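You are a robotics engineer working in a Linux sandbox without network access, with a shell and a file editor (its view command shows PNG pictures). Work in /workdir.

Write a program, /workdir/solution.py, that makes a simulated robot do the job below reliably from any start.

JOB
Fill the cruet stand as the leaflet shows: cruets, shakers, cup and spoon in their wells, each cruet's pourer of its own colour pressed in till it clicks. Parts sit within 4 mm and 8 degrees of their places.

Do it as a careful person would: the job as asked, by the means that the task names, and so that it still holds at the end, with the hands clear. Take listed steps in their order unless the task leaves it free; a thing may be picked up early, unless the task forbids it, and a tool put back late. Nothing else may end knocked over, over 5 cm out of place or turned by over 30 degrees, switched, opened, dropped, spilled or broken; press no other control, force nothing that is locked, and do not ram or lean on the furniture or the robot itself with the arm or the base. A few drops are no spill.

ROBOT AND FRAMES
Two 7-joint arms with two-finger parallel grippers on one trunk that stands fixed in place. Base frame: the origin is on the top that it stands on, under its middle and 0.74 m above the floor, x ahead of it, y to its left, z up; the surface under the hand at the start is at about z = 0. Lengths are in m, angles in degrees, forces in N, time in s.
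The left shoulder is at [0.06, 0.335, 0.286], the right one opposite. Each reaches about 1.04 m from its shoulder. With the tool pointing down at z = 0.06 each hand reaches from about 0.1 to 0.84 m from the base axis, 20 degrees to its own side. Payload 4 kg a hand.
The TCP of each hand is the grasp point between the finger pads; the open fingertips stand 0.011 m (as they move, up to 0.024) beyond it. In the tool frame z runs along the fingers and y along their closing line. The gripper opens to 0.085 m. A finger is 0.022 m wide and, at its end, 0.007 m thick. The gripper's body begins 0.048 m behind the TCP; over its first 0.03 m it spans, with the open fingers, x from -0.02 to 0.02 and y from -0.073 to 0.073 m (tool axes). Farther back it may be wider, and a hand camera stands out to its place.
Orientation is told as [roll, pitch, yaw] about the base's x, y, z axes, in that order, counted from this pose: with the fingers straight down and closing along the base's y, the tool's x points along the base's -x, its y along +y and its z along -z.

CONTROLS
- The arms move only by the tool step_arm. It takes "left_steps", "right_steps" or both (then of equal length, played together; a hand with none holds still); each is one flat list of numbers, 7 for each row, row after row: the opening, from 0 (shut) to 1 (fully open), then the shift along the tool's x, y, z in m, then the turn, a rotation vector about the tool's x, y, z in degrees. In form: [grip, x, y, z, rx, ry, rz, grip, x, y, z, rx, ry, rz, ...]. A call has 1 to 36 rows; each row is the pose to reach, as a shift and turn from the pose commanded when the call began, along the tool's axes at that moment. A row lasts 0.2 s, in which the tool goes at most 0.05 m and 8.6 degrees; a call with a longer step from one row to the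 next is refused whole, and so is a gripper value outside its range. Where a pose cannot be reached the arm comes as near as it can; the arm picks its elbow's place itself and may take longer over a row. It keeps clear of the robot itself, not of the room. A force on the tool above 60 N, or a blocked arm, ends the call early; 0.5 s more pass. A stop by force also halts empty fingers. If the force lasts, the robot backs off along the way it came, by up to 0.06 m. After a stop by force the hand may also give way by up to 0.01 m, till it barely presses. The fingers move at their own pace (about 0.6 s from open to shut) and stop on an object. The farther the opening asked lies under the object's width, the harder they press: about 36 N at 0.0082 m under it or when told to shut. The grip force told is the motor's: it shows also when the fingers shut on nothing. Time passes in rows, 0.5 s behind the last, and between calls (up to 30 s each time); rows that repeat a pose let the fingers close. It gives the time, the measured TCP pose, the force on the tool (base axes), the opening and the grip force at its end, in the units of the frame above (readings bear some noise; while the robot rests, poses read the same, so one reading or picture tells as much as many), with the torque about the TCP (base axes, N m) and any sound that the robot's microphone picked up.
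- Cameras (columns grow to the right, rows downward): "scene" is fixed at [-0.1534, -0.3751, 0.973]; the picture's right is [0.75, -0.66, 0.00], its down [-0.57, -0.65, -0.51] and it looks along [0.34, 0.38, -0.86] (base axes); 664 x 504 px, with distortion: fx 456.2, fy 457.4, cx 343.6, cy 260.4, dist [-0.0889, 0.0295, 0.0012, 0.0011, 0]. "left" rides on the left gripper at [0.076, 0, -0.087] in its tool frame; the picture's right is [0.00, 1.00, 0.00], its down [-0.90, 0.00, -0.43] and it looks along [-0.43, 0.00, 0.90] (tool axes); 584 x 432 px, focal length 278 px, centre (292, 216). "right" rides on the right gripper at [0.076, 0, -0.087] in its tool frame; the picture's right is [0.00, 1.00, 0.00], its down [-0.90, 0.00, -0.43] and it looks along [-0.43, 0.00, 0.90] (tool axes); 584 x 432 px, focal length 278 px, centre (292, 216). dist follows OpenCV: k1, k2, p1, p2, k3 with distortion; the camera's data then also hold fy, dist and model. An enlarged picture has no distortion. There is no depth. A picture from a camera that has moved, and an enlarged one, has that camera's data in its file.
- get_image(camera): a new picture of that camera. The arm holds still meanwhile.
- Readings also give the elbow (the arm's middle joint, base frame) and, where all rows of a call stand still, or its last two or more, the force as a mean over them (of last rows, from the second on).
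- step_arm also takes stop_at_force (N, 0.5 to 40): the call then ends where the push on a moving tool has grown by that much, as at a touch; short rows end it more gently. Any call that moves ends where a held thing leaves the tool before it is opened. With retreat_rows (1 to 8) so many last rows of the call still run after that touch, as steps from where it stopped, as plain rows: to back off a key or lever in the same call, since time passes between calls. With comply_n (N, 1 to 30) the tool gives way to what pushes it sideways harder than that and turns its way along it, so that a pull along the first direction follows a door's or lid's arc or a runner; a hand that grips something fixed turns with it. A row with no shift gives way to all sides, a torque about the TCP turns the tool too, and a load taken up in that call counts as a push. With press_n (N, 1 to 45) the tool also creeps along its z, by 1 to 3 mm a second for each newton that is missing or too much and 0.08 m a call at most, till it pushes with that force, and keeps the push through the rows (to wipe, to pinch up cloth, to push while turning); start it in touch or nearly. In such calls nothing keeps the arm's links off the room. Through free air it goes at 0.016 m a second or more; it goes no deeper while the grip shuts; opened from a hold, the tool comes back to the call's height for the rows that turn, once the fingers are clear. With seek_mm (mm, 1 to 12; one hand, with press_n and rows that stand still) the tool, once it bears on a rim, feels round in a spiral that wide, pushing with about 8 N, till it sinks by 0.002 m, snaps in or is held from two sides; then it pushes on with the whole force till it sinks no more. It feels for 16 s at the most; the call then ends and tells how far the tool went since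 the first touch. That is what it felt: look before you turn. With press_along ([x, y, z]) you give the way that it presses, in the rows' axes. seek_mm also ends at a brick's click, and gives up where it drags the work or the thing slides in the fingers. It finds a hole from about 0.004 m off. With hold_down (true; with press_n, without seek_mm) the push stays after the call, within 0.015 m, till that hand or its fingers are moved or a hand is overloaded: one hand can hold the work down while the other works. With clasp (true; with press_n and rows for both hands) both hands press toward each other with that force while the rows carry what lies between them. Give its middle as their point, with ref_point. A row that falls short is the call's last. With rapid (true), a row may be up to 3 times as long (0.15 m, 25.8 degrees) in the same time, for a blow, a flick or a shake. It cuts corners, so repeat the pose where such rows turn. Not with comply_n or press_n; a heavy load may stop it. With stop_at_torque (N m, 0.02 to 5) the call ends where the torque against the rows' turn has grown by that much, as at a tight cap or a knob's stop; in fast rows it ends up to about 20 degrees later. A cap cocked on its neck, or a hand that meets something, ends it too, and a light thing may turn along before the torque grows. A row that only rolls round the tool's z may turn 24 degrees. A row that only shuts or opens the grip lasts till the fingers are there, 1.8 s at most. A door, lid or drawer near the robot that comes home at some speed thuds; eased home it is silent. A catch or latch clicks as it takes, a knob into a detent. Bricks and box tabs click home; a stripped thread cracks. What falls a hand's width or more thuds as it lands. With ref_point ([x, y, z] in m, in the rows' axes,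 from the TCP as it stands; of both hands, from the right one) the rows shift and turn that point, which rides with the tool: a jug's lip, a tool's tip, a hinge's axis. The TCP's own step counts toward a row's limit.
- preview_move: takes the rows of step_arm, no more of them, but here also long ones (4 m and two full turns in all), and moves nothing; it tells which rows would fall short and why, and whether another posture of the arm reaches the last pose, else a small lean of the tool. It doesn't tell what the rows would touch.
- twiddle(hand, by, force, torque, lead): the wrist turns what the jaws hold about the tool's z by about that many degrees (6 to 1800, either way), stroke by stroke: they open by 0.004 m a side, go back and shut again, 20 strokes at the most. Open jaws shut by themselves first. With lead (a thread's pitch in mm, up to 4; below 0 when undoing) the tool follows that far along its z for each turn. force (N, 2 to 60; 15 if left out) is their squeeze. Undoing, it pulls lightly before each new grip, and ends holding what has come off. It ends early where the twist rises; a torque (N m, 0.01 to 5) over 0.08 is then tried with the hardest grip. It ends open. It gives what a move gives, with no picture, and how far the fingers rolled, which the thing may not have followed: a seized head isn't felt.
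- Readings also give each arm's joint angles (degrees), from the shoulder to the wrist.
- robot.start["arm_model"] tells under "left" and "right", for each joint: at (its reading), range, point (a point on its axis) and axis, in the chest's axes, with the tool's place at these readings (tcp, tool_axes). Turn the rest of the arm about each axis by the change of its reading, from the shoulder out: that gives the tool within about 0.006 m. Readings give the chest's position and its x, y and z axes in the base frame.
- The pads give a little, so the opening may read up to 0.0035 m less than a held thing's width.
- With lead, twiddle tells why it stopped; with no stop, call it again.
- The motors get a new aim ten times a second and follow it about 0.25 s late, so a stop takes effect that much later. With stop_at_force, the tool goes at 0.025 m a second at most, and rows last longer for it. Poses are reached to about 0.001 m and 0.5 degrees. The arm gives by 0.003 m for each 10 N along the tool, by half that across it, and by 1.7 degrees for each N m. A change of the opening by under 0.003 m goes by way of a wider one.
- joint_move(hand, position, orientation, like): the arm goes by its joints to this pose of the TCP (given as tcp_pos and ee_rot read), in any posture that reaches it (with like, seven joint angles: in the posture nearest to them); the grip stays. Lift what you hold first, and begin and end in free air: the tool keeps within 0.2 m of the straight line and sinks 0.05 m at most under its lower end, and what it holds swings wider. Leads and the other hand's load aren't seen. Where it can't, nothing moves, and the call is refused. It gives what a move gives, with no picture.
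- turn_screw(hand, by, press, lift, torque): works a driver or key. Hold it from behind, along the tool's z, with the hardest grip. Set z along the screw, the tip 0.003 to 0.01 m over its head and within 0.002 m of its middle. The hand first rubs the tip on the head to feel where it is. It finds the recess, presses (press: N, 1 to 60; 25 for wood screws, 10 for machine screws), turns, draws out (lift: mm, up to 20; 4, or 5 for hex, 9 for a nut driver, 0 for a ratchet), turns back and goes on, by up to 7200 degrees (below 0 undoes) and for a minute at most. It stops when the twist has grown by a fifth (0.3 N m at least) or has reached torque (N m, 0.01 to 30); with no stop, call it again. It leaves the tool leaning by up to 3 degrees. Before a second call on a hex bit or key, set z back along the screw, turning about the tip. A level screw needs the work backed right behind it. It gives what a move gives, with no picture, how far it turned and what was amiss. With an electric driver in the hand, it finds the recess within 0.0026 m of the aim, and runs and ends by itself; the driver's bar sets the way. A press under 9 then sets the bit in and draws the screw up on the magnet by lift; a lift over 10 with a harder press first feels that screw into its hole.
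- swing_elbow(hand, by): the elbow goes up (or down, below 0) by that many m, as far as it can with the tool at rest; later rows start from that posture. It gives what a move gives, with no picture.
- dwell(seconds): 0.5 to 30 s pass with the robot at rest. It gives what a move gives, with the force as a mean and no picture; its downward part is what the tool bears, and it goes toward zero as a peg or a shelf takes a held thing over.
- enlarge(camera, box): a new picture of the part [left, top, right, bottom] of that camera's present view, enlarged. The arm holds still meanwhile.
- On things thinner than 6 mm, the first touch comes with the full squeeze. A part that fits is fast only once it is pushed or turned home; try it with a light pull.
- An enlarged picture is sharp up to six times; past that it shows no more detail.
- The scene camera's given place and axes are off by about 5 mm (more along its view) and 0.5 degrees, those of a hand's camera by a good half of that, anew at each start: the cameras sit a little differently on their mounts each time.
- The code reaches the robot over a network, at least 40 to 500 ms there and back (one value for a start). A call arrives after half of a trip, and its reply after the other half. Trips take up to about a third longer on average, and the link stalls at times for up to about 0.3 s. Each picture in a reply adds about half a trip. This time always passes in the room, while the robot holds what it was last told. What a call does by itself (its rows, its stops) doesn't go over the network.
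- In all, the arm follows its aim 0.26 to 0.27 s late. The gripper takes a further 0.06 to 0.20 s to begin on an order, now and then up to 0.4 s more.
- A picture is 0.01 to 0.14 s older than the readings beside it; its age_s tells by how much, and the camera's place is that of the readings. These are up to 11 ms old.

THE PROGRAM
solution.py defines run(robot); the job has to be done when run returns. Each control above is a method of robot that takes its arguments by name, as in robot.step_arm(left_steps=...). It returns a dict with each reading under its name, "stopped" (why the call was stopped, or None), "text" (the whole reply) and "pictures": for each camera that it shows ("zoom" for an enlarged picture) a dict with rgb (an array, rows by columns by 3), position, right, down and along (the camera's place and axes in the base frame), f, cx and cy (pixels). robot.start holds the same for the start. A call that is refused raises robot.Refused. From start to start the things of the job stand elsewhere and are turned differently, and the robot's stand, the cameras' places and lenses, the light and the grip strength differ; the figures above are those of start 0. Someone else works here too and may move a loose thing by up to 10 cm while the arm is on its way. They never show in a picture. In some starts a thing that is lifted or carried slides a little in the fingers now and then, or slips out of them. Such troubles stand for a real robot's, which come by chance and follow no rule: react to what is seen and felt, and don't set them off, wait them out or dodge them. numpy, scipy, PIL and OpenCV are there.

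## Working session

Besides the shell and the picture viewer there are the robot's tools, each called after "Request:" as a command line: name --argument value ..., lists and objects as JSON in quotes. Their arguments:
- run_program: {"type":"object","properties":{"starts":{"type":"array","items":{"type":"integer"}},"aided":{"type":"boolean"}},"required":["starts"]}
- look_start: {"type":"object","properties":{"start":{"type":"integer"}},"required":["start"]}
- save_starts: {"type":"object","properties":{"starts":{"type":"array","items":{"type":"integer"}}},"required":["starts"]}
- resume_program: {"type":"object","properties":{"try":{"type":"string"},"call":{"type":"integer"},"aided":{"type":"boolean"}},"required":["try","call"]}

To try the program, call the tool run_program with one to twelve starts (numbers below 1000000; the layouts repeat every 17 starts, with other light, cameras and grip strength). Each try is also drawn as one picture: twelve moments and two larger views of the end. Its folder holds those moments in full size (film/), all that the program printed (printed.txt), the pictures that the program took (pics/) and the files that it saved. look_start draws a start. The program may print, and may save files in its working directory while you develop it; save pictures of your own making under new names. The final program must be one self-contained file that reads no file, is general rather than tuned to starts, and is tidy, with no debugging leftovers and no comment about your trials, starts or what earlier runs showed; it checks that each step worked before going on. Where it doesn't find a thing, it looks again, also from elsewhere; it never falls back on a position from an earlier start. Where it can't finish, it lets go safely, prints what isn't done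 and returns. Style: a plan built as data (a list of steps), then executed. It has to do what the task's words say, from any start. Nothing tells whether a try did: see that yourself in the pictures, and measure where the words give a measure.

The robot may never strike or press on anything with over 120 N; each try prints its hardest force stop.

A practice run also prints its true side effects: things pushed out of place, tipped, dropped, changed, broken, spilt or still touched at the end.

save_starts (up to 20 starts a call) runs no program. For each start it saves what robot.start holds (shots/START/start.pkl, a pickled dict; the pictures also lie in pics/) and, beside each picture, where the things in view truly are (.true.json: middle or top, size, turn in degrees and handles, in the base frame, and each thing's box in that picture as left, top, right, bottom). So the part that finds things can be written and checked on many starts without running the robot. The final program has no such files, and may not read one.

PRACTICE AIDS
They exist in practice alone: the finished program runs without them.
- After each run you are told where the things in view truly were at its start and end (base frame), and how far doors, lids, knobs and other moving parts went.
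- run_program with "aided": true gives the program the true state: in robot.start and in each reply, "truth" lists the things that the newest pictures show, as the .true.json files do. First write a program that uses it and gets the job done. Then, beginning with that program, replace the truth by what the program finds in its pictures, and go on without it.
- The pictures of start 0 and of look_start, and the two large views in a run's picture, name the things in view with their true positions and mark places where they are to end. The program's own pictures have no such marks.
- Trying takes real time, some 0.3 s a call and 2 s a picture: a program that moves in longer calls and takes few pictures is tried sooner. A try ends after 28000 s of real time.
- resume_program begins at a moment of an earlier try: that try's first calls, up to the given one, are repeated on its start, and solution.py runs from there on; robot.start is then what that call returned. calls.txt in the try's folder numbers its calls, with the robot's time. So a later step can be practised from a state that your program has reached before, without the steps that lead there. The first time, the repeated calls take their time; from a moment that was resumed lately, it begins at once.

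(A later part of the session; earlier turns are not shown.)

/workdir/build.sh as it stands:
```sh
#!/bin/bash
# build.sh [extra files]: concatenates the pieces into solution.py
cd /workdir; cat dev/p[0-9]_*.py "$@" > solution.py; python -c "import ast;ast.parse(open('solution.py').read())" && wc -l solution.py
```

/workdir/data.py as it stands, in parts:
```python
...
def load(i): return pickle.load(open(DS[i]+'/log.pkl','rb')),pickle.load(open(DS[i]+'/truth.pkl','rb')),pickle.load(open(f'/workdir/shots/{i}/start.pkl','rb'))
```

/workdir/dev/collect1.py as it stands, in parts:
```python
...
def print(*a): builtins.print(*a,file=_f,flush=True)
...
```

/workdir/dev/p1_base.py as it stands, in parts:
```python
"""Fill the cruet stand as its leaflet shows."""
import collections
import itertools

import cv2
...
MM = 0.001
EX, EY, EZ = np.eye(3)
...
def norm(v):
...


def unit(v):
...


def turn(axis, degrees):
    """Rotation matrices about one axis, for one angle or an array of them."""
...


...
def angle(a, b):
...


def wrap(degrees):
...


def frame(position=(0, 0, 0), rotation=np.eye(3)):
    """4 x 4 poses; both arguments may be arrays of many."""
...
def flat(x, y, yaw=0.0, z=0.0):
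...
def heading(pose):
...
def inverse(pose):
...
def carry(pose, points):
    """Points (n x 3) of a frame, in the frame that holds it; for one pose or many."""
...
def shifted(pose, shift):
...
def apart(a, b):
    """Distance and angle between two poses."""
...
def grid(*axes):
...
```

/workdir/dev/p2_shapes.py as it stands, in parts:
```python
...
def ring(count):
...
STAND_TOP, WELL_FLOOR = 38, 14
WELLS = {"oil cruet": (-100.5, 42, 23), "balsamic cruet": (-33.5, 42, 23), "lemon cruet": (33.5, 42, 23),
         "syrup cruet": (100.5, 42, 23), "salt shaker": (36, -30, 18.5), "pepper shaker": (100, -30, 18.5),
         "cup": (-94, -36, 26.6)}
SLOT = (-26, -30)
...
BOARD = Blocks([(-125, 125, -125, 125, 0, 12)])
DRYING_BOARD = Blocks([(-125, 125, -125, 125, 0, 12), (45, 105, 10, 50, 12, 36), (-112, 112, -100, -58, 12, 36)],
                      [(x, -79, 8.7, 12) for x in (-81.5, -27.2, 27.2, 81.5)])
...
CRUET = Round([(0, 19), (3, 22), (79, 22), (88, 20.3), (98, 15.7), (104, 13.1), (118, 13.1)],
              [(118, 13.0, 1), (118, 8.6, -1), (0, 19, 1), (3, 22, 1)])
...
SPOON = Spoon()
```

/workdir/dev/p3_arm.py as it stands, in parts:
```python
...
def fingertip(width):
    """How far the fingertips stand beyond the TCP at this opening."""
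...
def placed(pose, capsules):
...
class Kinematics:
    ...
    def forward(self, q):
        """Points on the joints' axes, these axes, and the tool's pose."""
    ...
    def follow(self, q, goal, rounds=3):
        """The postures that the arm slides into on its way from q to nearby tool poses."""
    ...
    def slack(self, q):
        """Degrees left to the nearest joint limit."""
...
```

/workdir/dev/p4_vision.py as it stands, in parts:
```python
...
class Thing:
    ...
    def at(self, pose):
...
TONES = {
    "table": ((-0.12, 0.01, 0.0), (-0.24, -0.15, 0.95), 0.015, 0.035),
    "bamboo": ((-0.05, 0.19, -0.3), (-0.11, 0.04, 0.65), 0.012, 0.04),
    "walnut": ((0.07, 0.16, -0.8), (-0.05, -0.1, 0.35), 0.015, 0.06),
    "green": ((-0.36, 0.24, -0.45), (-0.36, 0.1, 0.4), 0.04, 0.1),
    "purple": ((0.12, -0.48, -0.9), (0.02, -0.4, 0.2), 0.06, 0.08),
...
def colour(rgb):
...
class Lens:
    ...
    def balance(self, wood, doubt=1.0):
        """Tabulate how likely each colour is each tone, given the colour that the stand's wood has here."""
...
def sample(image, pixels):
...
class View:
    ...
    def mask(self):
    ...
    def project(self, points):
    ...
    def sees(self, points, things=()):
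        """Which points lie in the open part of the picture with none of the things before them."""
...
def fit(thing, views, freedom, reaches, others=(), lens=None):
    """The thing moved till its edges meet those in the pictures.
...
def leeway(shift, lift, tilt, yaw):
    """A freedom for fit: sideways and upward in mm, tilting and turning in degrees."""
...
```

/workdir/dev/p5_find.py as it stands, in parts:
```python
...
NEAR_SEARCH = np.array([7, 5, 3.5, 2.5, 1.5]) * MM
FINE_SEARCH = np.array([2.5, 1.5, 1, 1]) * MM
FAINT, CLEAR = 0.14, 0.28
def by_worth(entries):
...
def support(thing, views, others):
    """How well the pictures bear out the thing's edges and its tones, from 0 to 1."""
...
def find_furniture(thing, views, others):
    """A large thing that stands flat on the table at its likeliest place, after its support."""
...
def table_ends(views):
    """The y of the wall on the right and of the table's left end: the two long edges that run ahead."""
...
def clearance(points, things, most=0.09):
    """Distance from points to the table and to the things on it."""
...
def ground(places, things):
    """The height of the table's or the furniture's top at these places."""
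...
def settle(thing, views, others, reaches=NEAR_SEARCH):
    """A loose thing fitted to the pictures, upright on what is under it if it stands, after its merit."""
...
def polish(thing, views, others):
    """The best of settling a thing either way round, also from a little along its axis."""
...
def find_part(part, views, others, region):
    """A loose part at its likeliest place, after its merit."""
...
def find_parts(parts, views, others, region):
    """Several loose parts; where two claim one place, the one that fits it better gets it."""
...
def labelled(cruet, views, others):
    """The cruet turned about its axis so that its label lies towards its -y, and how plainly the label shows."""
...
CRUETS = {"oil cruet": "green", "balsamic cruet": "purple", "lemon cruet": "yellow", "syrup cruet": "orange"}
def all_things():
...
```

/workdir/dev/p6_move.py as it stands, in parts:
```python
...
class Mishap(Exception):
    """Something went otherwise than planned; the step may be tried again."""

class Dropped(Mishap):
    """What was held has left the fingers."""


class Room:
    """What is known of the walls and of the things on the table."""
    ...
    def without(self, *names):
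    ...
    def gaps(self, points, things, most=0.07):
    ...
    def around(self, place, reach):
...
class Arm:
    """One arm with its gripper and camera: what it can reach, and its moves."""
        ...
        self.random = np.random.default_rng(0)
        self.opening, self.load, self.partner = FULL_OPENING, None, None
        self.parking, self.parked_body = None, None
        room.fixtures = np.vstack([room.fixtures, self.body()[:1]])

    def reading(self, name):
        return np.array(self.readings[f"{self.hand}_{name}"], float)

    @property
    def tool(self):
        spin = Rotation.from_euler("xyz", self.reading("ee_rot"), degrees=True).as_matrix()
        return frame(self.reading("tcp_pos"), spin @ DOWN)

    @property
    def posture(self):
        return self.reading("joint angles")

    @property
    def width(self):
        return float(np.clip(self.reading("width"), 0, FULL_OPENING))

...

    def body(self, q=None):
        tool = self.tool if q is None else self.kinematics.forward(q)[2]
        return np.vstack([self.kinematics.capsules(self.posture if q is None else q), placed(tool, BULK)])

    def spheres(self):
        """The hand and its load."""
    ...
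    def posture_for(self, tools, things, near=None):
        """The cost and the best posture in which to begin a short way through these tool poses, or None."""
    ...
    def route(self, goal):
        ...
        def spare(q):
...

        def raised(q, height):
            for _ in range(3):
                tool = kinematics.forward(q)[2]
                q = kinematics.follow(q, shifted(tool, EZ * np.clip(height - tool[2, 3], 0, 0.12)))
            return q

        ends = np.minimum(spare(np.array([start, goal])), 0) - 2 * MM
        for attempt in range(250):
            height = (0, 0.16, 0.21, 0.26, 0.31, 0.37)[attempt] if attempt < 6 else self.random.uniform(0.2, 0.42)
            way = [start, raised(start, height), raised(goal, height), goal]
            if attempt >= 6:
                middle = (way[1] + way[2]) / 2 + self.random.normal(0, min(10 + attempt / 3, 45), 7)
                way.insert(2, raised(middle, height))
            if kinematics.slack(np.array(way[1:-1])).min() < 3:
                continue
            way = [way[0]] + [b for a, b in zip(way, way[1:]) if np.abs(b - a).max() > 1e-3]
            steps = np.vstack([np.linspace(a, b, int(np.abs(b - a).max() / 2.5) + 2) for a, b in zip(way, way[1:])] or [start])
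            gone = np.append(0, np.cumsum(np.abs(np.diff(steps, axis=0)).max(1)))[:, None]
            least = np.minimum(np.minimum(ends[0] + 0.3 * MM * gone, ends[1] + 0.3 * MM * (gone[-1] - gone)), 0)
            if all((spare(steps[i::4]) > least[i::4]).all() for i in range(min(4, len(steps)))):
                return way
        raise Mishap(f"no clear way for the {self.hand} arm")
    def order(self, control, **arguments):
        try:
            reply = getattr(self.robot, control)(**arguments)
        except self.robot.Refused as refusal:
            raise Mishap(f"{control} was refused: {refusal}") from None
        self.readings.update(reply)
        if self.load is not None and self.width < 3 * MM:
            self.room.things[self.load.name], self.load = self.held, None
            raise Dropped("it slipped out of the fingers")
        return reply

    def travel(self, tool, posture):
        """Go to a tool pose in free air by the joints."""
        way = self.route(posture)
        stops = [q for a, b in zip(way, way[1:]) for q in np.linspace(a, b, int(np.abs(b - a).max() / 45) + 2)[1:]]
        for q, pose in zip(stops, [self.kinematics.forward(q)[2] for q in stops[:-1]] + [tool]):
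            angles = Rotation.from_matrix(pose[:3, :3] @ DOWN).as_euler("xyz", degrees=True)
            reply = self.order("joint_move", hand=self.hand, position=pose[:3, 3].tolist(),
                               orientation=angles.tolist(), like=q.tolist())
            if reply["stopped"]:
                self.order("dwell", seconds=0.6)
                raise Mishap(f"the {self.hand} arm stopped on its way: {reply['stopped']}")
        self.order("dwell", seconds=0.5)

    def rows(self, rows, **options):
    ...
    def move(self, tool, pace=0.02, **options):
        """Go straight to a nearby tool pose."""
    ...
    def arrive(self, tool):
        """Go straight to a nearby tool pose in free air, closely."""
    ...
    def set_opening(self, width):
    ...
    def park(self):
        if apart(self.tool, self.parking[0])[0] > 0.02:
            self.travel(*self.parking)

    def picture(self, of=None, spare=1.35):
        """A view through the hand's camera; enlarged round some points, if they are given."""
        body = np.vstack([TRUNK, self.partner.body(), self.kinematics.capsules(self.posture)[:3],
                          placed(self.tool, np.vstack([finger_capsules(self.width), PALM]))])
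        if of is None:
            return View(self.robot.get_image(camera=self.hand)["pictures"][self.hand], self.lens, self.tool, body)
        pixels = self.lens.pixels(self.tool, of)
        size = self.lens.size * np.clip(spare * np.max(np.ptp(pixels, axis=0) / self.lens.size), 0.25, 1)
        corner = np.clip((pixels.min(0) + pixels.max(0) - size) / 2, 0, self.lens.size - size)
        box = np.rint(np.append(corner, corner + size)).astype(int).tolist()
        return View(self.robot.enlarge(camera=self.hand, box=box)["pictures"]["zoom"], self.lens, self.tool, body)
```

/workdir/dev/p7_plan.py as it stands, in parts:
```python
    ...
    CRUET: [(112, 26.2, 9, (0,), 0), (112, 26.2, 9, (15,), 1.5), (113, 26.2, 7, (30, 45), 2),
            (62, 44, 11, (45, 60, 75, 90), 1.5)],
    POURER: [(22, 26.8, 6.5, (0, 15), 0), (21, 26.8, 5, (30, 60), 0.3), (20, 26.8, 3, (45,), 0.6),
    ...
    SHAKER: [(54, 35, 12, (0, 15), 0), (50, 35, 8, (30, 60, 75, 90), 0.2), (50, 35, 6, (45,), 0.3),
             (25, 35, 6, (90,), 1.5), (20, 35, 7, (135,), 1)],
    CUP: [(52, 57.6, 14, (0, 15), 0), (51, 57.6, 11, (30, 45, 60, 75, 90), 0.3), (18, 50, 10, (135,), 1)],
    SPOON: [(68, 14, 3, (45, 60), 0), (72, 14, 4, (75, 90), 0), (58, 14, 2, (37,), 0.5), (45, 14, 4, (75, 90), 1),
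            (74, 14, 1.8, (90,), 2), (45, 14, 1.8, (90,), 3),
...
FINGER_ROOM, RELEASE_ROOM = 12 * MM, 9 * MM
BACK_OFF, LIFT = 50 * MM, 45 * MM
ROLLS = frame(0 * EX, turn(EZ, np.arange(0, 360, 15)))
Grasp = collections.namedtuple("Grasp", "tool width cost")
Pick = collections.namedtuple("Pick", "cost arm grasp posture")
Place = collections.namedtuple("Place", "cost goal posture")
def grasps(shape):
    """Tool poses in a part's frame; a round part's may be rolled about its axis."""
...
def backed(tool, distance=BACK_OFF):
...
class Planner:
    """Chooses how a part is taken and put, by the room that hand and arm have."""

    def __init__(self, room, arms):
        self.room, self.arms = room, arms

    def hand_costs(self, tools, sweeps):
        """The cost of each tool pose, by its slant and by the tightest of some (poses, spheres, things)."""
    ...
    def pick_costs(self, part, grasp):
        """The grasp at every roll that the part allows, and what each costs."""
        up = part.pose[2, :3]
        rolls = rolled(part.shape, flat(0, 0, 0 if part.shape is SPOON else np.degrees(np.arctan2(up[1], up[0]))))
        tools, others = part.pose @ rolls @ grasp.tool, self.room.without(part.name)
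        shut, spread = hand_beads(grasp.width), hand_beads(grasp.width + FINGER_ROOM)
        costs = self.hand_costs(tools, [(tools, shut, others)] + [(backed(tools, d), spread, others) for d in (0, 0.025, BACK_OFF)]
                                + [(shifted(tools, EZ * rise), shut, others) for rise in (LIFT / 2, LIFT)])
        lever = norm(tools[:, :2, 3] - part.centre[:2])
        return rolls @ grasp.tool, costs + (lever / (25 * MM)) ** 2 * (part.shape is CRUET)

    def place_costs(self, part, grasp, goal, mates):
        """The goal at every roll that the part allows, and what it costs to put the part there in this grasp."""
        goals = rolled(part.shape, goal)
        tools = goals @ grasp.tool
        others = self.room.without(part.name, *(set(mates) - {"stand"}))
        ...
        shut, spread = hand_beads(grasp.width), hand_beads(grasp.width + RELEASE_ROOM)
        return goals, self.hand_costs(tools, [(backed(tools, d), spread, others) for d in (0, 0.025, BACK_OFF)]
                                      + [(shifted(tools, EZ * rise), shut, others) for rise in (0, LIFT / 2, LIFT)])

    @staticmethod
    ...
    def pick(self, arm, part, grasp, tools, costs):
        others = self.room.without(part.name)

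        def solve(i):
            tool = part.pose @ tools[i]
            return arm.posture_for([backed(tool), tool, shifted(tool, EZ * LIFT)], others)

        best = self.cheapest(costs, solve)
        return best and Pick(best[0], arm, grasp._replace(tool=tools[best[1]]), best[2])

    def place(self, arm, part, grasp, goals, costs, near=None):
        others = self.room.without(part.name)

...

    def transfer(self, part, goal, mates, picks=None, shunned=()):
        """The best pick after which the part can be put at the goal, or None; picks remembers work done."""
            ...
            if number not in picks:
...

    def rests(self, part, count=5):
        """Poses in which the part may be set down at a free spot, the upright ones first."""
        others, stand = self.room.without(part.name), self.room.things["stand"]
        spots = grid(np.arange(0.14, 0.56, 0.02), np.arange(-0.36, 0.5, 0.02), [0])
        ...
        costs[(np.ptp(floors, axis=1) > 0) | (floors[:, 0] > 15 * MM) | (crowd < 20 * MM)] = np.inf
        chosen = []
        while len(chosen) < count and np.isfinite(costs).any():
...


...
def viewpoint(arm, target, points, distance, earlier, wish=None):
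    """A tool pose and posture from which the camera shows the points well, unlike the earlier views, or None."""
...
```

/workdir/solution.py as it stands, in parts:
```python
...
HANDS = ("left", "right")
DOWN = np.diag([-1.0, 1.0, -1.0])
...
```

```bash
cd /workdir && python - <<'EOF'
p='/workdir/dev/p7_plan.py'; s=open(p).read()
s=s.replace("(62, 44, 11, (45, 60, 75, 90), 1.5)]","(62, 44, 11, (45, 60, 75, 90, 105, 125), 1.5)]")
s=s.replace("(25, 35, 6, (90,), 1.5), (20, 35, 7, (135,), 1)]","(25, 35, 6, (90, 110), 1.5), (20, 35, 7, (135,), 1)]")
s=s.replace("(18, 50, 10, (135,), 1)]","(18, 50, 10, (110, 135), 1)]")
s=s.replace("(72, 14, 4, (75, 90), 0)","(72, 14, 4, (75, 90, 110, 130), 0)")
open(p,'w').write(s)
EOF
python t23.py 4 11; sed -n 40,56p dev/collect1.py;  sed -n 110,122p dev/collect1.py; cat t22.py | head -20; cat t15.py
```

```text
4 6s oil l15/26 c5.1 | bal_ **NO(no pick tried) via#5 l125/44 c6.2 > l60/44 c8.1 | lem l0/26 c2.7 | syr r0/26 c3.3 | gre_ r90/27 c11.4 | pur l15/27 c2.3 | yel l0/27 c4.4 | ora r15/27 c2.2 | sal_ **NO(no pick tried) via#5 l90/35 c3.2 > l45/35 c5.4 | pep l0/35 c2.2 | cup r0/58 c2.6 | spo_ l75/14 c11.3
11 7s oil r0/26 c2.3 | bal l0/26 c2.4 | lem_ l45/44 c7.2 | syr l0/26 c2.9 | gre r15/27 c3.8 | pur r0/27 c1.7 | yel r30/27 c4.2 | ora l0/27 c5.0 | sal_ **NO(no pick tried) via#5 r110/35 c5.6 > l45/35 c5.6 | pep l15/35 c2.7 | cup r15/58 c1.9 | spo_ **NO(no pick tried) via#2 r130/14 c17.6 > l37/14 c15.2
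        if h!='scene': P['tcp']=s.pose(h); P['width']=s.last[h+'_width']
        P['truth']=r.get('truth'); s.log.append(P); return P
    def save(s): pickle.dump(s.log,open('log.pkl','wb'))
CAMP=np.array([0.076,0,-0.087]); CAMR=np.array([[0,1,0],[-0.9026,0,-0.4305],[-0.4305,0,0.9026]]).T
def view_pose(target,dist,az,elev,ahead=0):
    """camera looks at target along azimuth az, elev deg below the horizon (>90: past vertical)"""
    a,e=np.radians([az,elev]); al=np.array([np.cos(a)*np.cos(e),np.sin(a)*np.cos(e),-np.sin(e)])
    right=np.array([-np.sin(a),np.cos(a),0]); down=np.cross(al,right)
    Rc=np.stack([right,down,al],1); c=np.asarray(target)-al*dist
    Rc=Rc@rot([-np.radians(ahead),0,0])
    R=Rc@CAMR.T
    U,_,V=np.linalg.svd(R); R=U@V
    return c-R@CAMP,R
def proj(P,X):
    d=np.asarray(X)-P['position']; z=d@P['along']
    return np.stack([P['cx']+P['f']*(d@P['right'])/z,P['cy']+P['f']*(d@P['down'])/z],-1)
def rots(axis,ang):
    T={t['name']:t for t in robot.start['truth']}
    def view(h,p,R,tag,box=None):
        if go(b,K,h,p,R):
            b.upd(robot.dwell(seconds=0.5)); P=b.pic(h,box,tag=tag); P['q']={a:b.q(a) for a in K}; T.update({t['name']:t for t in P['truth']}); return P
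    def camview(h,c,az,el):
        p,R=view_pose(c,0,az,el); return view(h,p,R,'survey')
    for x,y in ((0.56,0.08),(0.38,0.15),(0.38,0.5),(0.56,0.45)): camview('left',[x,y,0.52],180,62 if x>0.5 else 80)
    for x,y in ((0.56,-0.33),(0.38,-0.36),(0.38,-0.12),(0.56,-0.05)): camview('right',[x,y,0.52],180,62 if x>0.5 else 80)
    c=np.array(T['cruet stand']['centre'])+[0,0,0.019]
    for h,azs,names in (('right',(180,-90,90),('steel mixing cup','steel tablespoon','green pourer','purple pourer','yellow pourer','orange pourer')),('left',(180,90,-90),('salt shaker','pepper shaker','oil cruet','balsamic cruet','lemon cruet','syrup cruet'))):
        for a,dist,el in zip(azs,(0.42,0.3,0.33),(85,75,65)):
            p,R=view_pose(c,dist,a,el,ahead=12); view(h,p,R,'stand')
        for n in names:
from dv import *
lay=[int(a) for a in sys.argv[1:]] or range(17)
for i in lay:
    V,T,F,parts,S=scene(i); out=[]
    G=[p.at(POSES[i][p.name]) for p in parts]
    for g in G[:4]:
        t=T[g.name]
        if t['tilt']>2: continue
        tp=g.pose; h=g.at(flat(*tp[:2,3],0,tp[2,3]))
        h,w=labelled(h,V,F+[o for o in G if o is not g]); out.append('%s %.2f %5.0f'%(g.name[:3],w,wrap(heading(h.pose)-t['yaw'])))
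    # colour order on the stand
    st=F[0]; order=[]
    for x in (-100.5,-33.5,33.5,100.5):
        P=carry(st.pose,grid(x+np.linspace(-28,28,20),[3,4,5,12,13],[38.2])*MM)
        sc={c:np.concatenate([v.lens.palette[c][v.cell_at(P)][v.sees(P)] for v in V if v.tag=='stand']).mean() for c in CRUETS.values()}
        order.append(max(sc,key=sc.get)[0])
    print(i,''.join(order),' | '.join(out))
from dv import *
lay=[int(a) for a in sys.argv[1:]] or range(17)
for i in lay:
    L,T,S=load(i); V,lens=mkviews(L,S)
    sv=[v for v in V if v.tag=='survey']
    t0=time.time()
    P=grid(np.linspace(0.1,0.5,30),np.linspace(-0.4,0.45,50),[0])
    for h in lens:
        c=np.median(np.vstack([colour(sample(v.rgb,v.project(P))[v.sees(P)]) for v in sv if v.hand==h]),0)
        lens[h].balance(c-[-0.17,-0.09,0.46],2.0)
    furn,parts=all_things()
    t1=time.time()
    s,pose=find_furniture(furn[0],sv,[])
    sp=pickle.load(open('tmp/calib.pkl','rb'))[i][0]
    print(i,'bal %.1f find %.1f'%(t1-t0,time.time()-t1),'stand sup %.2f'%s,np.array(apart(pose,sp))*[1000,1])
    V,T,st,S=getviews(i); sv=[v for v in V if v.tag=='survey']; others=[st]
    for f in furn[1:]:
        t1=time.time(); s,pose=find_furniture(f,sv,others); t=T[f.name]
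        print('    ',f.name,'sup %.2f'%s,(pose[:2,3]-t['centre'][:2])*1000,'yaw %.1f'%wrap(heading(pose)-t['yaw']),'%.1f'%(time.time()-t1))
        others.append(f.at(pose))
```

```bash
cd /workdir && python - <<'EOF'
p='/workdir/dev/p6_move.py'; s=open(p).read()
a=s.index("        def raised(q, height):"); b=s.index("            if kinematics.slack(np.array(way[1:-1]))")
s=s[:a]+"""        def raised(q, height):
            for _ in range(3):
                tool = kinematics.forward(q)[2]
                lowest = (carry(tool, spheres[:, :3])[:, 2] - spheres[:, 3]).min()
                q = kinematics.follow(q, shifted(tool, EZ * min(height - lowest, 0.12))) if lowest < height else q
            return q

        heights = (0.15, 0.2, 0.26, 0.32, 0.09, 0.0) if self.load is None else (0.07, 0.11, 0.155, 0.2, 0.26, 0.0)
        ends = np.minimum(spare(np.array([start, goal])), 0) - 2 * MM
        for attempt in range(250):
            height = heights[attempt] if attempt < len(heights) else self.random.uniform(0.14, 0.36)
            way = [start, raised(start, height), raised(goal, height), goal]
            if attempt >= len(heights):
                middle = (way[1] + way[2]) / 2 + self.random.normal(0, min(10 + attempt / 3, 45), 7)
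                way.insert(2, raised(middle, height))
"""+s[b:]
s=s.replace("""            self.room.things[self.load.name], self.load = self.held, None
            raise Dropped("it slipped out of the fingers")
""","""            lost, self.load = self.held, None
            self.room.things[lost.name] = lost.at(shifted(lost.pose, -EZ * lost.low[2]))
            raise Mishap(f"the {lost.name} slipped out of the fingers")
""")
s=s.replace('''class Dropped(Mishap):
    """What was held has left the fingers."""


''','')
s=s.replace("""        if of is None:
            return""","""        if of is None:
            if self.load is not None:
                ends, girth = self.load.shape.skin[:, 2], norm(self.load.shape.skin[:, :2]).max()
                body = np.vstack([body, placed(self.held.pose, np.array([[0, 0, 0, 0, 0, ends.max(), girth]]))])
            return""")
s=s.replace("""        \"\"\"Go to a tool pose in free air by the joints.\"\"\"
        way""","""        \"\"\"Go to a tool pose in free air by the joints, with the other arm out of the way.\"\"\"
        if tool is not self.parking[0]:
            self.partner.park()
        way""")
open(p,'w').write(s)

p='/workdir/dev/p7_plan.py'; s=open(p).read()
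s=s.replace("""    def __init__(self, room, arms):
        self.room, self.arms = room, arms
""","""    def __init__(self, room, arms, failures=()):
        self.room, self.arms, self.failures = room, arms, failures
""")
s=s.replace("""        lever = norm(tools[:, :2, 3] - part.centre[:2])
        return rolls @ grasp.tool, costs + (lever / (25 * MM)) ** 2 * (part.shape is CRUET)
""","""        if part.shape is CRUET:
            costs += (norm(tools[:, :2, 3] - part.centre[:2]) / (25 * MM)) ** 2
        for failed in self.failures:
            costs += 4 * ((norm(tools[:, :3, 3] - failed[:3, 3]) < 10 * MM) & (angle(tools[:, :3, 2], failed[:3, 2]) < 12)
                          & (np.abs(tools[:, :3, 1] @ failed[:3, 1]) > 0.9))
        return rolls @ grasp.tool, costs
""")
s=s.replace("""        return goals, self.hand_costs(tools, [(backed(tools, d), spread, others) for d in (0, 0.025, BACK_OFF)]
                                      + [(shifted(tools, EZ * rise), shut, others) for rise in (0, LIFT / 2, LIFT)])
""","""        return goals, self.hand_costs(tools, [(backed(tools, d), spread, others) for d in (0, 0.025, BACK_OFF)]
                                      + [(shifted(tools, EZ * rise), shut, others) for rise in (0, LIFT / 2, LIFT)])
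""")
a=s.index("    def transfer(self"); b=s.index("    def rests(self")
s=s[:a]+'''    def transfer(self, part, goal, mates, picks):
        """The best pick after which the part can be put at the goal, or None; picks remembers work done."""
        choices = []
        for number, grasp in enumerate(grasps(part.shape)):
            if number not in picks:
                picks[number] = self.pick_costs(part, grasp)
            if np.isfinite(picks[number][1]).any():
                places = self.place_costs(part, grasp, goal, mates)
                choices.append((grasp.cost + picks[number][1].min() + places[1].min(), number, grasp, places))
        best = None
        for (least, number, grasp, places), arm in itertools.product(sorted(choices), self.arms):
            if least + 2 > (best.cost if best else 1e9):
                break
            if (number, arm) not in picks:
                picks[number, arm] = self.pick(arm, part, grasp, *picks[number])
            if (pick := picks[number, arm]) and (place := self.place(arm, part, grasp, *places, pick.posture)):
                if not best or grasp.cost + pick.cost + place.cost < best.cost:
                    best = pick._replace(cost=grasp.cost + pick.cost + place.cost)
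        return best

    def way(self, part, goal, mates, later=None):
        """The best pick towards the goal, with the rest that the part needs in between if any, or None.

        With a later planner, the part is only set aside for now, to where that one can take it from.
        """
        picks, ways = {}, []
        if not later and (pick := self.transfer(part, goal, mates, picks)):
            if pick.cost < EASY:
                return pick
            ways.append(pick)
        for rest in self.rests(part):
            if first := self.transfer(part, rest, [], picks):
                second = (later or self).transfer(part.at(rest), goal, mates, {})
                ways.append(first._replace(cost=first.cost + (second.cost if second else 40) - 2, rest=rest))
                if len(ways) > 20 or second and second.cost < EASY - 3 + len(ways) / 2:
                    break
        return min(ways, key=lambda way: way.cost, default=None)

'''+s[b:]
s=s.replace('''Pick = collections.namedtuple("Pick", "cost arm grasp posture")''','''Pick = collections.namedtuple("Pick", "cost arm grasp posture rest", defaults=[None])''')
s=s.replace("BACK_OFF, LIFT = 50 * MM, 45 * MM\n","BACK_OFF, LIFT = 50 * MM, 45 * MM\nEASY = 10\n")
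a=s.index("        others, stand = self.room.without(part.name), self.room.things"); b=s.index("        chosen = []")
s=s[:a]+'''        others = self.room.without(part.name)
        obstacles = [thing for thing in others if thing.shape not in (BOARD, DRYING_BOARD)]
        spots = grid(np.arange(0.14, 0.56, 0.02), np.arange(-0.36, 0.5, 0.02), [0])
        foot = ring(8) * (70 * MM if part.shape is SPOON else 30 * MM)
        floors = ground(spots[:, None] + np.vstack([foot, foot / 2]), others)
        spots[:, 2] = floors[:, 0]
        headroom = self.room.gaps(spots + EZ * 0.09, others) + clearance(spots + EZ * 0.09, obstacles)
        costs = norm((spots[:, :2] - [0.38, np.clip(part.centre[1], -0.25, 0.25)]) * [1.5, 1]) - 4 * headroom
        crowded = clearance(spots[:, None] + EZ * 25 * MM + foot, obstacles).min(1) < 20 * MM
        costs[(np.ptp(floors, axis=1) > 0) | (floors[:, 0] > 15 * MM) | crowded] = np.inf
'''+s[b:]
open(p,'w').write(s)
EOF
cat > dev/p8_job.py <<'EOF'


# ---------------------------------------------------------------- the job

POURERS = {tone + " pourer": cruet for cruet, tone in CRUETS.items()}
SHAKERS = ["salt shaker", "pepper shaker"]
ORDER = [*CRUETS, *POURERS, *SHAKERS, "cup", "spoon"]
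PLAN = [
    ("survey", ORDER),
    ("make_room", ORDER),
    ("seat", CRUETS),
    ("face_labels", CRUETS),
    ("seat", POURERS),
    ("seat", SHAKERS),
    ("seat", ["cup"]),
    ("seat", ["spoon"]),
    ("inspect", ORDER),
]

# Tool places as x, y, z and forward lean.
PARKS = {"left": (0.40, 0.40, 0.56, 25), "right": (0.40, -0.32, 0.56, 25)}
OVERVIEWS = {"left": [(0.48, 0.45, 0.43, 0), (0.33, 0.5, 0.42, 15), (0.33, 0.15, 0.42, 15), (0.48, 0.08, 0.43, 0)],
             "right": [(0.48, -0.32, 0.43, 0), (0.33, -0.34, 0.42, 15), (0.33, -0.12, 0.42, 15), (0.48, -0.05, 0.43, 0)]}
PLUG, LABEL_SLACK = 14 * MM, 3.5
TRIES = 7


def overhead(x, y, z, lean, yaw=180):
    return frame((x, y, z), turn(EY, -lean) @ turn(EZ, yaw) @ DOWN)


def median_colour(views, points):
    return np.median(np.vstack([colour(sample(view.rgb, view.project(points)))[view.sees(points)] for view in views]), 0)


class Job:
    """The steps of the plan, and what they know of the table."""

    def __init__(self, robot):
        self.room, readings = Room(), dict(robot.start)
        self.things = self.room.things
        self.arms = [Arm(robot, hand, readings, self.room) for hand in HANDS]
        for arm, partner in zip(self.arms, self.arms[::-1]):
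            arm.partner, arm.parked_body = partner, np.repeat(arm.body()[:1], 2, 0)
        for arm in self.arms:
            tool = overhead(*PARKS[arm.hand])
            arm.parking = tool, arm.posture_for([tool], [])[1]
            arm.parked_body = arm.body(arm.parking[1])
        self.furniture, parts = all_things()
        self.parts = {part.name: part for part in parts}
        self.planner = Planner(self.room, self.arms, [])
        self.seated, self.label_errors, self.rounds = set(), {}, 0

    # ---- where things belong

    def seat_of(self, name, things=None):
        """The pose that a part is to end in, and the things that it goes into."""
        things = things or self.things
        if name in POURERS:
            return things[POURERS[name]].pose @ frame(EZ * (CRUET.height - PLUG)), [POURERS[name]]
        x, y = np.array(WELLS.get(name, SLOT)[:2]) * MM
        return things["stand"].pose @ flat(x, y, 0, WELL_FLOOR * MM), ["stand"]

    def loose(self, *excepted):
        return [thing for thing in self.room.without(*self.seated, *excepted) if thing.name in self.parts]

    def later(self, name):
        """A planner for the table as it will be when this part's turn comes, and the part's seat."""
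        room = copy.copy(self.room)
        room.things = dict(self.things)
        for earlier in ORDER[:ORDER.index(name)]:
            room.things[earlier] = self.parts[earlier].at(self.seat_of(earlier, room.things)[0])
        return Planner(room, self.arms, self.planner.failures), self.seat_of(name, room.things)

    # ---- looking

    def overview(self):
        """Pictures of the whole table by both hands; each round takes them from other places."""
        ahead, lower, yaw = [(0, 0, 180), (-0.04, 0.07, 140), (0.03, 0.05, 220)][self.rounds % 3]
        self.rounds += 1
        views = []
        for arm in sorted(self.arms, key=lambda arm: arm.parked):
            for x, y, z, lean in OVERVIEWS[arm.hand]:
                tool = overhead(x + ahead, y, z - lower, lean, yaw)
                if found := arm.posture_for([tool], self.room.without()):
                    arm.travel(tool, found[1])
                    views.append(arm.picture())
        return views

    def view_from(self, arms, thing, distance, earlier, wish=None):
        """Bring the first of these arms that can to a good place for looking at a thing."""
        points = (thing.skin[::len(thing.skin) // 8] + thing.centre) / 2 + EZ * 15 * MM
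        for arm in arms:
            if spot := viewpoint(arm, thing.centre, points, distance, earlier, wish):
                arm.travel(*spot)
                return arm
        raise Mishap(f"no place to look at the {thing.name} from")

    def nearest_arms(self, thing):
        return sorted(self.arms, key=lambda arm: abs(norm((thing.centre - arm.kinematics.shoulder)[:2]) - 0.35) + 0.2 * arm.parked)

    def calibrate(self, views):
        """Learn from the stand how each camera sits on its hand and how it shows colours."""
        for arm in sorted(self.arms, key=lambda arm: arm.parked):
            for yaw, distance in ((180, 0.42), (90, 0.30), (-90, 0.33)):
                self.view_from([arm], self.things["stand"], distance, [],
                               lambda tools, _: angle(tools[:, :3, 0], turn(EZ, yaw) @ -EX) / 8)
                views.append(arm.picture())
        for arm in self.arms * 2:
            own = [view for view in views if view.lens is arm.lens]
            self.things["stand"] = fit(self.things["stand"], own, leeway(10, 0, 0, 3),
                                       np.array([12, 8, 5, 3, 2, 1, 1]) * MM, lens=arm.lens)
        for view in views:
            view.mask()
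        wood = carry(self.things["stand"].pose, grid(np.linspace(-130, 130, 40), [-70, -12, -8, 72], [STAND_TOP + 0.5]) * MM)
        for arm in self.arms:
            arm.lens.balance(median_colour([view for view in views if view.lens is arm.lens], wood))

    def search(self, names, views):
        """Find these parts anywhere on the table."""
        for name in names:
            self.things.pop(name, None)
        found = find_parts([self.parts[name] for name in names], views, self.room.without(), self.room.around(0 * EX, 1.0))
        self.things.update((part.name, part) for part in found)

    def move_stand(self, stand):
        change = stand.pose @ inverse(self.things["stand"].pose)
        self.things.update((name, self.things[name].at(change @ self.things[name].pose)) for name in self.seated)
        self.things["stand"] = stand

    def check_stand(self, views):
        """Whether the stand is where it was taken to be; else it is sought anew."""
        others = self.room.without("stand")
        stand = fit(self.things["stand"], views, leeway(3, 0, 0, 1), NEAR_SEARCH, others)
        if stayed := support(stand, views, others) > FAINT:
            self.move_stand(stand)
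        else:
            self.move_stand(find_furniture(stand, self.overview(), self.room.without("stand", *self.seated))[1])
        return stayed

    def sitting(self, name, views):
        """The part in its seat if the pictures show it there, else None."""
        goal, others = self.seat_of(name)[0], self.room.without(name)
        roll = 0 if name == "spoon" else heading(self.things[name].pose) - heading(goal)
        ideal = self.parts[name].at(goal @ flat(0, 0, roll))
        part = fit(ideal, views, leeway(1.5, 2, 2, 4 * (name == "spoon")), NEAR_SEARCH[2:], others)
        distance, turning = apart(*(frame(thing.centre, thing.pose[:3, :3]) for thing in (ideal, part)))
        if distance < 3.5 * MM and turning < 7 and support(part, views, others) > FAINT:
            return part
        return None

    def refresh(self, views, near):
        """Bring the loose neighbours of a part up to date."""
        for thing in self.loose(near.name):
            others = self.room.without(thing.name)
            good = [view for view in views if view.sees(thing.skin).mean() > 0.8]
            if norm(thing.centre - near.centre) < 0.2 and len(good) > 1:
                worth, found = settle(thing, good, others)
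                if worth < CLEAR:
                    worth, found = by_worth([(worth, found), find_part(thing, views, others, self.room.around(thing.centre, 0.14))])
                if worth > CLEAR:
                    self.things[thing.name] = found

    def look_closely(self, part):
        """Pictures that show the part plainly, which is then known where it is; or none."""
        others, views = self.room.without(part.name), []
        for needed in (None, CLEAR, 0.22, FAINT):
            arm = self.view_from(self.nearest_arms(part), part, 0.26, views)
            views = views[-4:] + [arm.picture(), arm.picture(part.skin, 1.8)]
            if needed is None:
                continue
            if norm(part.pose[:3, 3] - self.seat_of(part.name)[0][:3, 3]) < 0.02 and (found := self.sitting(part.name, views)):
                self.things[part.name] = found
                return views
            worth, found = polish(part, views, others)
            if worth < CLEAR + 0.08:
                worth, found = by_worth([(worth, found), find_part(part, views, others, self.room.around(part.centre, 0.16))])
            if worth > FAINT:
                shift, part = norm(found.centre - part.centre), found
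                self.things[part.name] = part
                if worth > needed and shift < 0.02:
                    self.refresh(views[::2], part)
                    return views
        return []

    def look(self, name):
        """Pictures of a part from close by; where it is not found, the whole table is searched."""
        for attempt in range(3):
            if attempt or name not in self.things:
                self.search([name], self.overview())
            if name in self.things and (views := self.look_closely(self.things[name])):
                if name in CRUETS:
                    self.things[name] = labelled(self.things[name], views, self.room.without(name))[0]
                return views
        raise Mishap(f"the {name} is not to be found")

    # ---- handling

    def measure_load(self, arm):
        """Find how the load sits in the fingers, where it may have slid or pivoted."""
        tool, others = arm.tool, self.room.without()
        pads = carry(tool, EZ[None] * (fingertip(arm.width) - 5 * MM))[0]

        def fitted(held, view, reaches):
            shifts = np.vstack([tool[:3, :3], np.zeros((3, 3))]) * [4 * MM, 0.5 * MM, 4 * MM]
            turns = np.vstack([np.cross(tool[:3, :3].T, held.centre - pads).T, tool[:3, :3]]) * np.radians([1, 5, 1])
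            held = fit(held, [view], np.hstack([shifts, turns]), reaches, others)
            return support(held, [view], others), held

        held, view = arm.held, arm.picture(arm.held.skin, 1.5)
        best = by_worth(fitted(held, view, reaches) for reaches in (NEAR_SEARCH[2:], NEAR_SEARCH))
        if best[0] < CLEAR + 0.08:
            view = arm.picture(held.skin, 10)
            guesses = [frame(pads - EZ * slide, turn(tool[:3, 1], pivot)) @ shifted(held.pose, -pads)
                       for pivot in (0, -8, 8, -18, 18, -30, 30, -45, 45, -60, 60, -80, 80) for slide in (0, 7 * MM, 15 * MM)]
            rival = by_worth(fitted(held.at(pose), view, NEAR_SEARCH) for pose in guesses)
            if rival[0] > 1.15 * fitted(best[1], view, FINE_SEARCH)[0]:
                best = rival
        if best[0] > FAINT:
            arm.load = held.at(inverse(tool) @ best[1].pose)

    def take(self, part, pick, views):
        """Grip a part and lift it."""
        arm, grasp, others = pick.arm, pick.grasp, self.room.without(part.name)
        arm.set_opening(grasp.width + FINGER_ROOM)
        arm.travel(backed(part.pose @ grasp.tool), pick.posture)
        view = arm.picture(part.skin, 1.5)
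        found = fit(part, views + [view], leeway(1, 1, 1, 1), FINE_SEARCH, others)
        if support(found, [view], others) < 0.4 * support(found, views, others) and view.sees(part.skin, others).mean() > 0.3:
            raise Mishap(f"the {part.name} is not where it was")
        tool = found.pose @ grasp.tool
        arm.arrive(backed(tool, BACK_OFF - 10 * MM))
        arm.move(tool, pace=4 * MM, stop_at_force=5)
        if reached := apart(arm.tool, tool)[0] < 3 * MM:
            arm.set_opening(0)
        if not reached or abs(arm.width - grasp.width) > 4.5 * MM:
            self.planner.failures.append(tool)
            arm.set_opening(grasp.width + FINGER_ROOM)
            arm.move(backed(arm.tool), pace=0.01)
            raise Mishap(f"the fingers missed the {part.name}")
        del self.things[part.name]
        self.seated.discard(part.name)
        arm.load = part.at(inverse(grasp.tool))
        arm.move(shifted(tool, EZ * LIFT), pace=5 * MM, stop_at_force=15)
        self.measure_load(arm)

    def choose_place(self, arm, rest, to_seat):
        """Where to put the load as it is now held: a place, and the things that it goes into there."""
        part, grasp = arm.load, Grasp(inverse(arm.load.pose), arm.width, 0)
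        if to_seat:
            goal, mates = self.seat_of(part.name)
            goals, costs = self.planner.place_costs(part, grasp, goal, mates)
            if part.shape is CRUET:
                twist = np.abs(wrap(heading(goals) - heading(goal)))
                costs = costs + 4 * (twist > 1) + twist / 20
            if (place := self.planner.place(arm, part, grasp, goals, costs)) and (rest is None or place.cost < EASY):
                return place, mates
        for pose in itertools.chain([] if rest is None else [rest], self.planner.rests(arm.held)):
            if place := self.planner.place(arm, part, grasp, *self.planner.place_costs(part, grasp, pose, [])):
                return place, []
        raise Mishap(f"no room to put the {part.name}")

    def lower(self, arm, goal, depth):
        """Lower the load to a goal that lies so deep in its seat; whether it got there, and clicked if it has to."""
        tool, clicks = goal @ inverse(arm.load.pose), arm.load.name in POURERS and depth > 0
        down, heard = tool[:3, :3].T @ -EZ, []

        def sink():
            reply = arm.move(shifted(arm.tool, EZ * (tool[2, 3] - 8 * MM - arm.tool[2, 3])), pace=2 * MM,
                             stop_at_force=12 if clicks else 5)
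            heard.append(reply.get("heard"))
            return arm.tool[2, 3] - tool[2, 3] < max(depth / 2, 6 * MM)

        arm.arrive(shifted(tool, EZ * (depth + 6 * MM)))
        home = sink()
        if depth and not home:
            heard.append(arm.rows(np.zeros((3, 6)), press_n=8, seek_mm=5, press_along=down.tolist()).get("heard"))
            home = "snap" in heard or sink()
        if clicks and home and "snap" not in heard:
            heard.append(arm.rows(np.zeros((10, 6)), press_n=30, press_along=down.tolist()).get("heard"))
        return home and ("snap" in heard or not clicks)

    def let_go(self, arm):
        part, arm.load = arm.held, None
        self.things[part.name] = part
        arm.set_opening(arm.width + RELEASE_ROOM)
        arm.move(backed(arm.tool), pace=8 * MM)

    def put(self, arm, rest, to_seat=True):
        """Put the load in its seat or, where that cannot be done as it is held, down; whether it is seated."""
        name, misses = arm.load.name, 0
        for _ in range(6):
            place, mates = self.choose_place(arm, rest, to_seat and misses < 2)
            hover = shifted(place.goal @ inverse(arm.load.pose), EZ * LIFT)
            arm.travel(hover, place.posture)
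            goal, depth = place.goal, 0
            if mates:
                roll = inverse(self.seat_of(name)[0]) @ goal
                if not self.check_stand([arm.picture()]):
                    continue
                goal, depth = self.seat_of(name)[0] @ roll, PLUG if name in POURERS else (STAND_TOP - WELL_FLOOR) * MM
            self.measure_load(arm)
            distance, turning = apart(hover, shifted(goal @ inverse(arm.load.pose), EZ * LIFT))
            if distance > 12 * MM or turning > 7:
                continue
            if self.lower(arm, goal, depth) or not mates:
                self.let_go(arm)
                return bool(mates)
            arm.move(shifted(arm.tool, EZ * (hover[2, 3] - arm.tool[2, 3])), pace=5 * MM, stop_at_force=15)
            misses += 1
        raise Mishap(f"the {name} could not be put down")

    def free_hands(self):
        """After a mishap: set down what is held, and lift the hands clear."""
        for arm in self.arms:
            try:
                if arm.load is not None:
                    self.put(arm, None, to_seat=False)
            except Mishap as mishap:
                print(mishap)
            try:
                if arm.load is not None:
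                    arm.move(shifted(arm.tool, -EZ * arm.held.low[2]), pace=8 * MM, stop_at_force=5)
                    self.let_go(arm)
                if arm.tool[2, 3] < 0.2:
                    arm.move(shifted(arm.tool, EZ * 0.04), pace=8 * MM, stop_at_force=15)
            except Mishap as mishap:
                print(mishap)

    def set_aside(self, name):
        """Move a part to a free spot from which it can be taken in its turn; whether there was a way."""
        views = self.look(name)
        planner, seat = self.later(name)
        if way := self.planner.way(self.things[name], *seat, planner):
            self.take(self.things[name], way, views)
            self.put(way.arm, way.rest, to_seat=False)
        return bool(way)

    def clear_round(self, name):
        """Set aside the nearest loose thing by a part or by its seat."""
        points = np.vstack([self.things[name].skin, self.parts[name].at(self.seat_of(name)[0]).skin])
        near = sorted((thing.distance(points).min(), thing.name) for thing in self.loose(name))
        if not any(self.set_aside(neighbour) for distance, neighbour in near if distance < 0.1):
            raise Mishap(f"no way to take the {name}")

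    def bring(self, name, may_wait):
        """One go at seating a part; False if it had better wait for the others of its step."""
        views = self.look(name)
        way = self.planner.way(self.things[name], *self.seat_of(name))
        if may_wait and (way is None or way.cost > EASY):
            return False
        if way is None:
            self.clear_round(name)
            return True
        self.take(self.things[name], way, views)
        if self.put(way.arm, way.rest):
            if not (part := self.sitting(name, [way.arm.picture(self.things[name].skin)])):
                raise Mishap(f"the {name} does not show in its seat")
            self.things[name] = part
            self.seated.add(name)
        return True

    # ---- the steps

    def survey(self, names):
        for arm in self.arms:
            arm.move(shifted(arm.tool, EZ * max(0.4 - arm.tool[2, 3], 0)), pace=0.03)
        views = self.overview()
        table = grid(np.linspace(0.1, 0.5, 30), np.linspace(-0.4, 0.45, 50), [0])
        for arm in self.arms:
            own = [view for view in views if view.lens is arm.lens]
            arm.lens.balance(median_colour(own, table) - np.mean(TONES["table"][:2], 0), doubt=2)
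        for thing in self.furniture:
            self.things[thing.name] = find_furniture(thing, views, self.room.without())[1]
        self.room.bounds[:, 1] = table_ends(views)
        self.room.bounds[1, 0], self.room.unseen_height = self.things["leaflet"].high[0], 0.19
        self.calibrate(views)
        for thing in self.furniture[1:]:
            self.things[thing.name] = find_furniture(thing, views, self.room.without(thing.name))[1]
        self.search(names, views)
        for _ in range(2):
            if missing := [name for name in names if name not in self.things]:
                self.search(missing, self.overview())
        self.room.unseen_height = 0

    def make_room(self, names):
        """Set aside what lies on the stand, or so near it that it could not be taken once the stand fills."""
        for name in names:
            if name in self.things and self.things["stand"].distance(self.things[name].skin).min() < 0.08:
                planner, seat = self.later(name)
                way = planner.way(self.things[name], *seat)
                if way is None or way.cost > 2 * EASY:
                    self.attempt(self.set_aside, name)

    def seat(self, names):
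        queue = collections.deque((name, 0) for name in names if name not in POURERS or POURERS[name] in self.seated)
        while queue:
            name, tries = queue.popleft()
            if name not in self.seated and tries < TRIES:
                waits = self.attempt(self.bring, name, tries == 0 and len(queue) > 0) is False
                (queue.append if waits else queue.appendleft)((name, tries + 1))

    def face_labels(self, names):
        """Read the labels from the stand's front, and put anew each cruet whose label is turned away."""
        for _ in range(4):
            self.attempt(self.read_labels, [name for name in names if name in self.seated])
            askew = [name for name, error in self.label_errors.items() if abs(error) > LABEL_SLACK]
            if not askew:
                return
            self.seated -= set(askew)
            self.seat(askew)

    def stand_views(self, sides):
        """Pictures of the stand and what is in it, from these directions of its own frame."""
        stand, views = self.things["stand"], []
        contents = np.vstack([stand.skin] + [self.things[name].skin for name in self.seated])
        for side in sides:
            way = stand.pose[:3, :3] @ unit(side)
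            arm = self.view_from(self.nearest_arms(stand), stand.at(shifted(stand.pose, EZ * 0.05)), 0.3, views,
                                 lambda _, sights: angle(sights, -way) / 6)
            views += [arm.picture(), arm.picture(contents, 1.05)]
        if not self.check_stand(views):
            raise Mishap("the stand has been moved")
        return views

    def read_labels(self, names):
        views = self.stand_views([(-0.3, -1, 1.2), (0.3, -1, 1.2)])
        for name in names:
            cruet = labelled(self.sitting(name, views) or self.things[name], views, self.room.without(name))[0]
            self.things[name] = cruet
            self.label_errors[name] = wrap(heading(cruet.pose) - heading(self.things["stand"].pose))

    def inspect(self, names):
        """Look the filled stand over, and seat again what does not show in its seat."""
        for _ in range(2):
            views = self.attempt(self.stand_views, [(-0.5, -1, 2), (0.5, -1, 2), (0, 1, 2)])
            if views:
                self.seated -= {name for name in self.seated if not self.sitting(name, views)}
            if views and self.seated == set(names):
                return
            self.seat([name for name in names if name not in self.seated])

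    def attempt(self, action, *arguments):
        try:
            return action(*arguments)
        except Mishap as mishap:
            print(mishap)
            self.free_hands()
            return None

    def finish(self):
        """Leave the hands empty and clear, and tell what is not done."""
        self.free_hands()
        for arm in self.arms:
            self.attempt(arm.park)
        undone = [f"the {name} is not in its place" for name in ORDER if name not in self.seated]
        undone += [f"the label of the {name} is turned away" for name, error in self.label_errors.items() if abs(error) > 8]
        print("Not done: " + "; ".join(undone) + "." if undone else "The cruet stand is filled.")


def run(robot):
    job = Job(robot)
    try:
        for step, names in PLAN:
            getattr(job, step)(names)
    except Mishap as mishap:
        print(mishap)
    job.finish()
EOF
python - <<'EOF'
p='/workdir/dev/p1_base.py'; s=open(p).read()
s=s.replace("import collections\n","import collections\nimport copy\n"); open(p,'w').write(s)
p='/workdir/dev/p6_move.py'; s=open(p).read()
s=s.replace("""    def body(self, q=None):""","""    @property
    def parked(self):
        return bool(apart(self.tool, self.parking[0])[0] < 0.02)

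    def body(self, q=None):""")
s=s.replace("""        if apart(self.tool, self.parking[0])[0] > 0.02:
            self.travel""","""        if not self.parked:
            self.travel""")
open(p,'w').write(s)
EOF
python -c "
import json;print(json.load(open('/workdir/shots/7/pics/000_left.true.json')))" | cut -c1-900; cat runs/013_start0/pics/000_left.json
```

```text
{'time_s': 0.0, 'things': [{'name': 'cruet stand', 'centre': [0.308, -0.05, 0.019], 'size': [0.27, 0.15, 0.038], 'yaw': -90.0, 'tilt': 0, 'foot_top_z': [0.0, 0.038], 'box': [125, 0, 353, 80]}, {'name': 'oil cruet', 'centre': [0.322, 0.376, 0.071], 'size': [0.044, 0.044, 0.118], 'yaw': -121.0, 'tilt': 0, 'foot_top_z': [0.012, 0.13], 'box': [556, 5, 584, 46]}, {'name': 'balsamic cruet', 'centre': [0.558, 0.319, 0.022], 'size': [0.044, 0.044, 0.118], 'yaw': -88.0, 'tilt': 90, 'foot_top_z': [-0.008, 0.052], 'box': [462, 160, 507, 234]}, {'name': 'lemon cruet', 'centre': [0.206, 0.342, 0.059], 'size': [0.044, 0.044, 0.118], 'yaw': 25.0, 'tilt': 0, 'foot_top_z': [0.0, 0.118]}, {'name': 'syrup cruet', 'centre': [0.453, 0.398, 0.071], 'size': [0.044, 0.044, 0.118], 'yaw': -167.0, 'tilt': 0, 'foot_top_z': [0.012, 0.13], 'box': [535, 116, 584, 156]}, {'name': 'steel mixing cup', 'centre': [0.389, 
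{"position": [0.3573, 0.1497, 0.4262], "right": [0.0001, 1.0, 0.0], "down": [0.9026, -0.0001, 0.4305], "along": [0.4305, -0.0, -0.9026], "f": 278.4, "cx": 292.0, "cy": 216.0, "age_s": 0.047}
```

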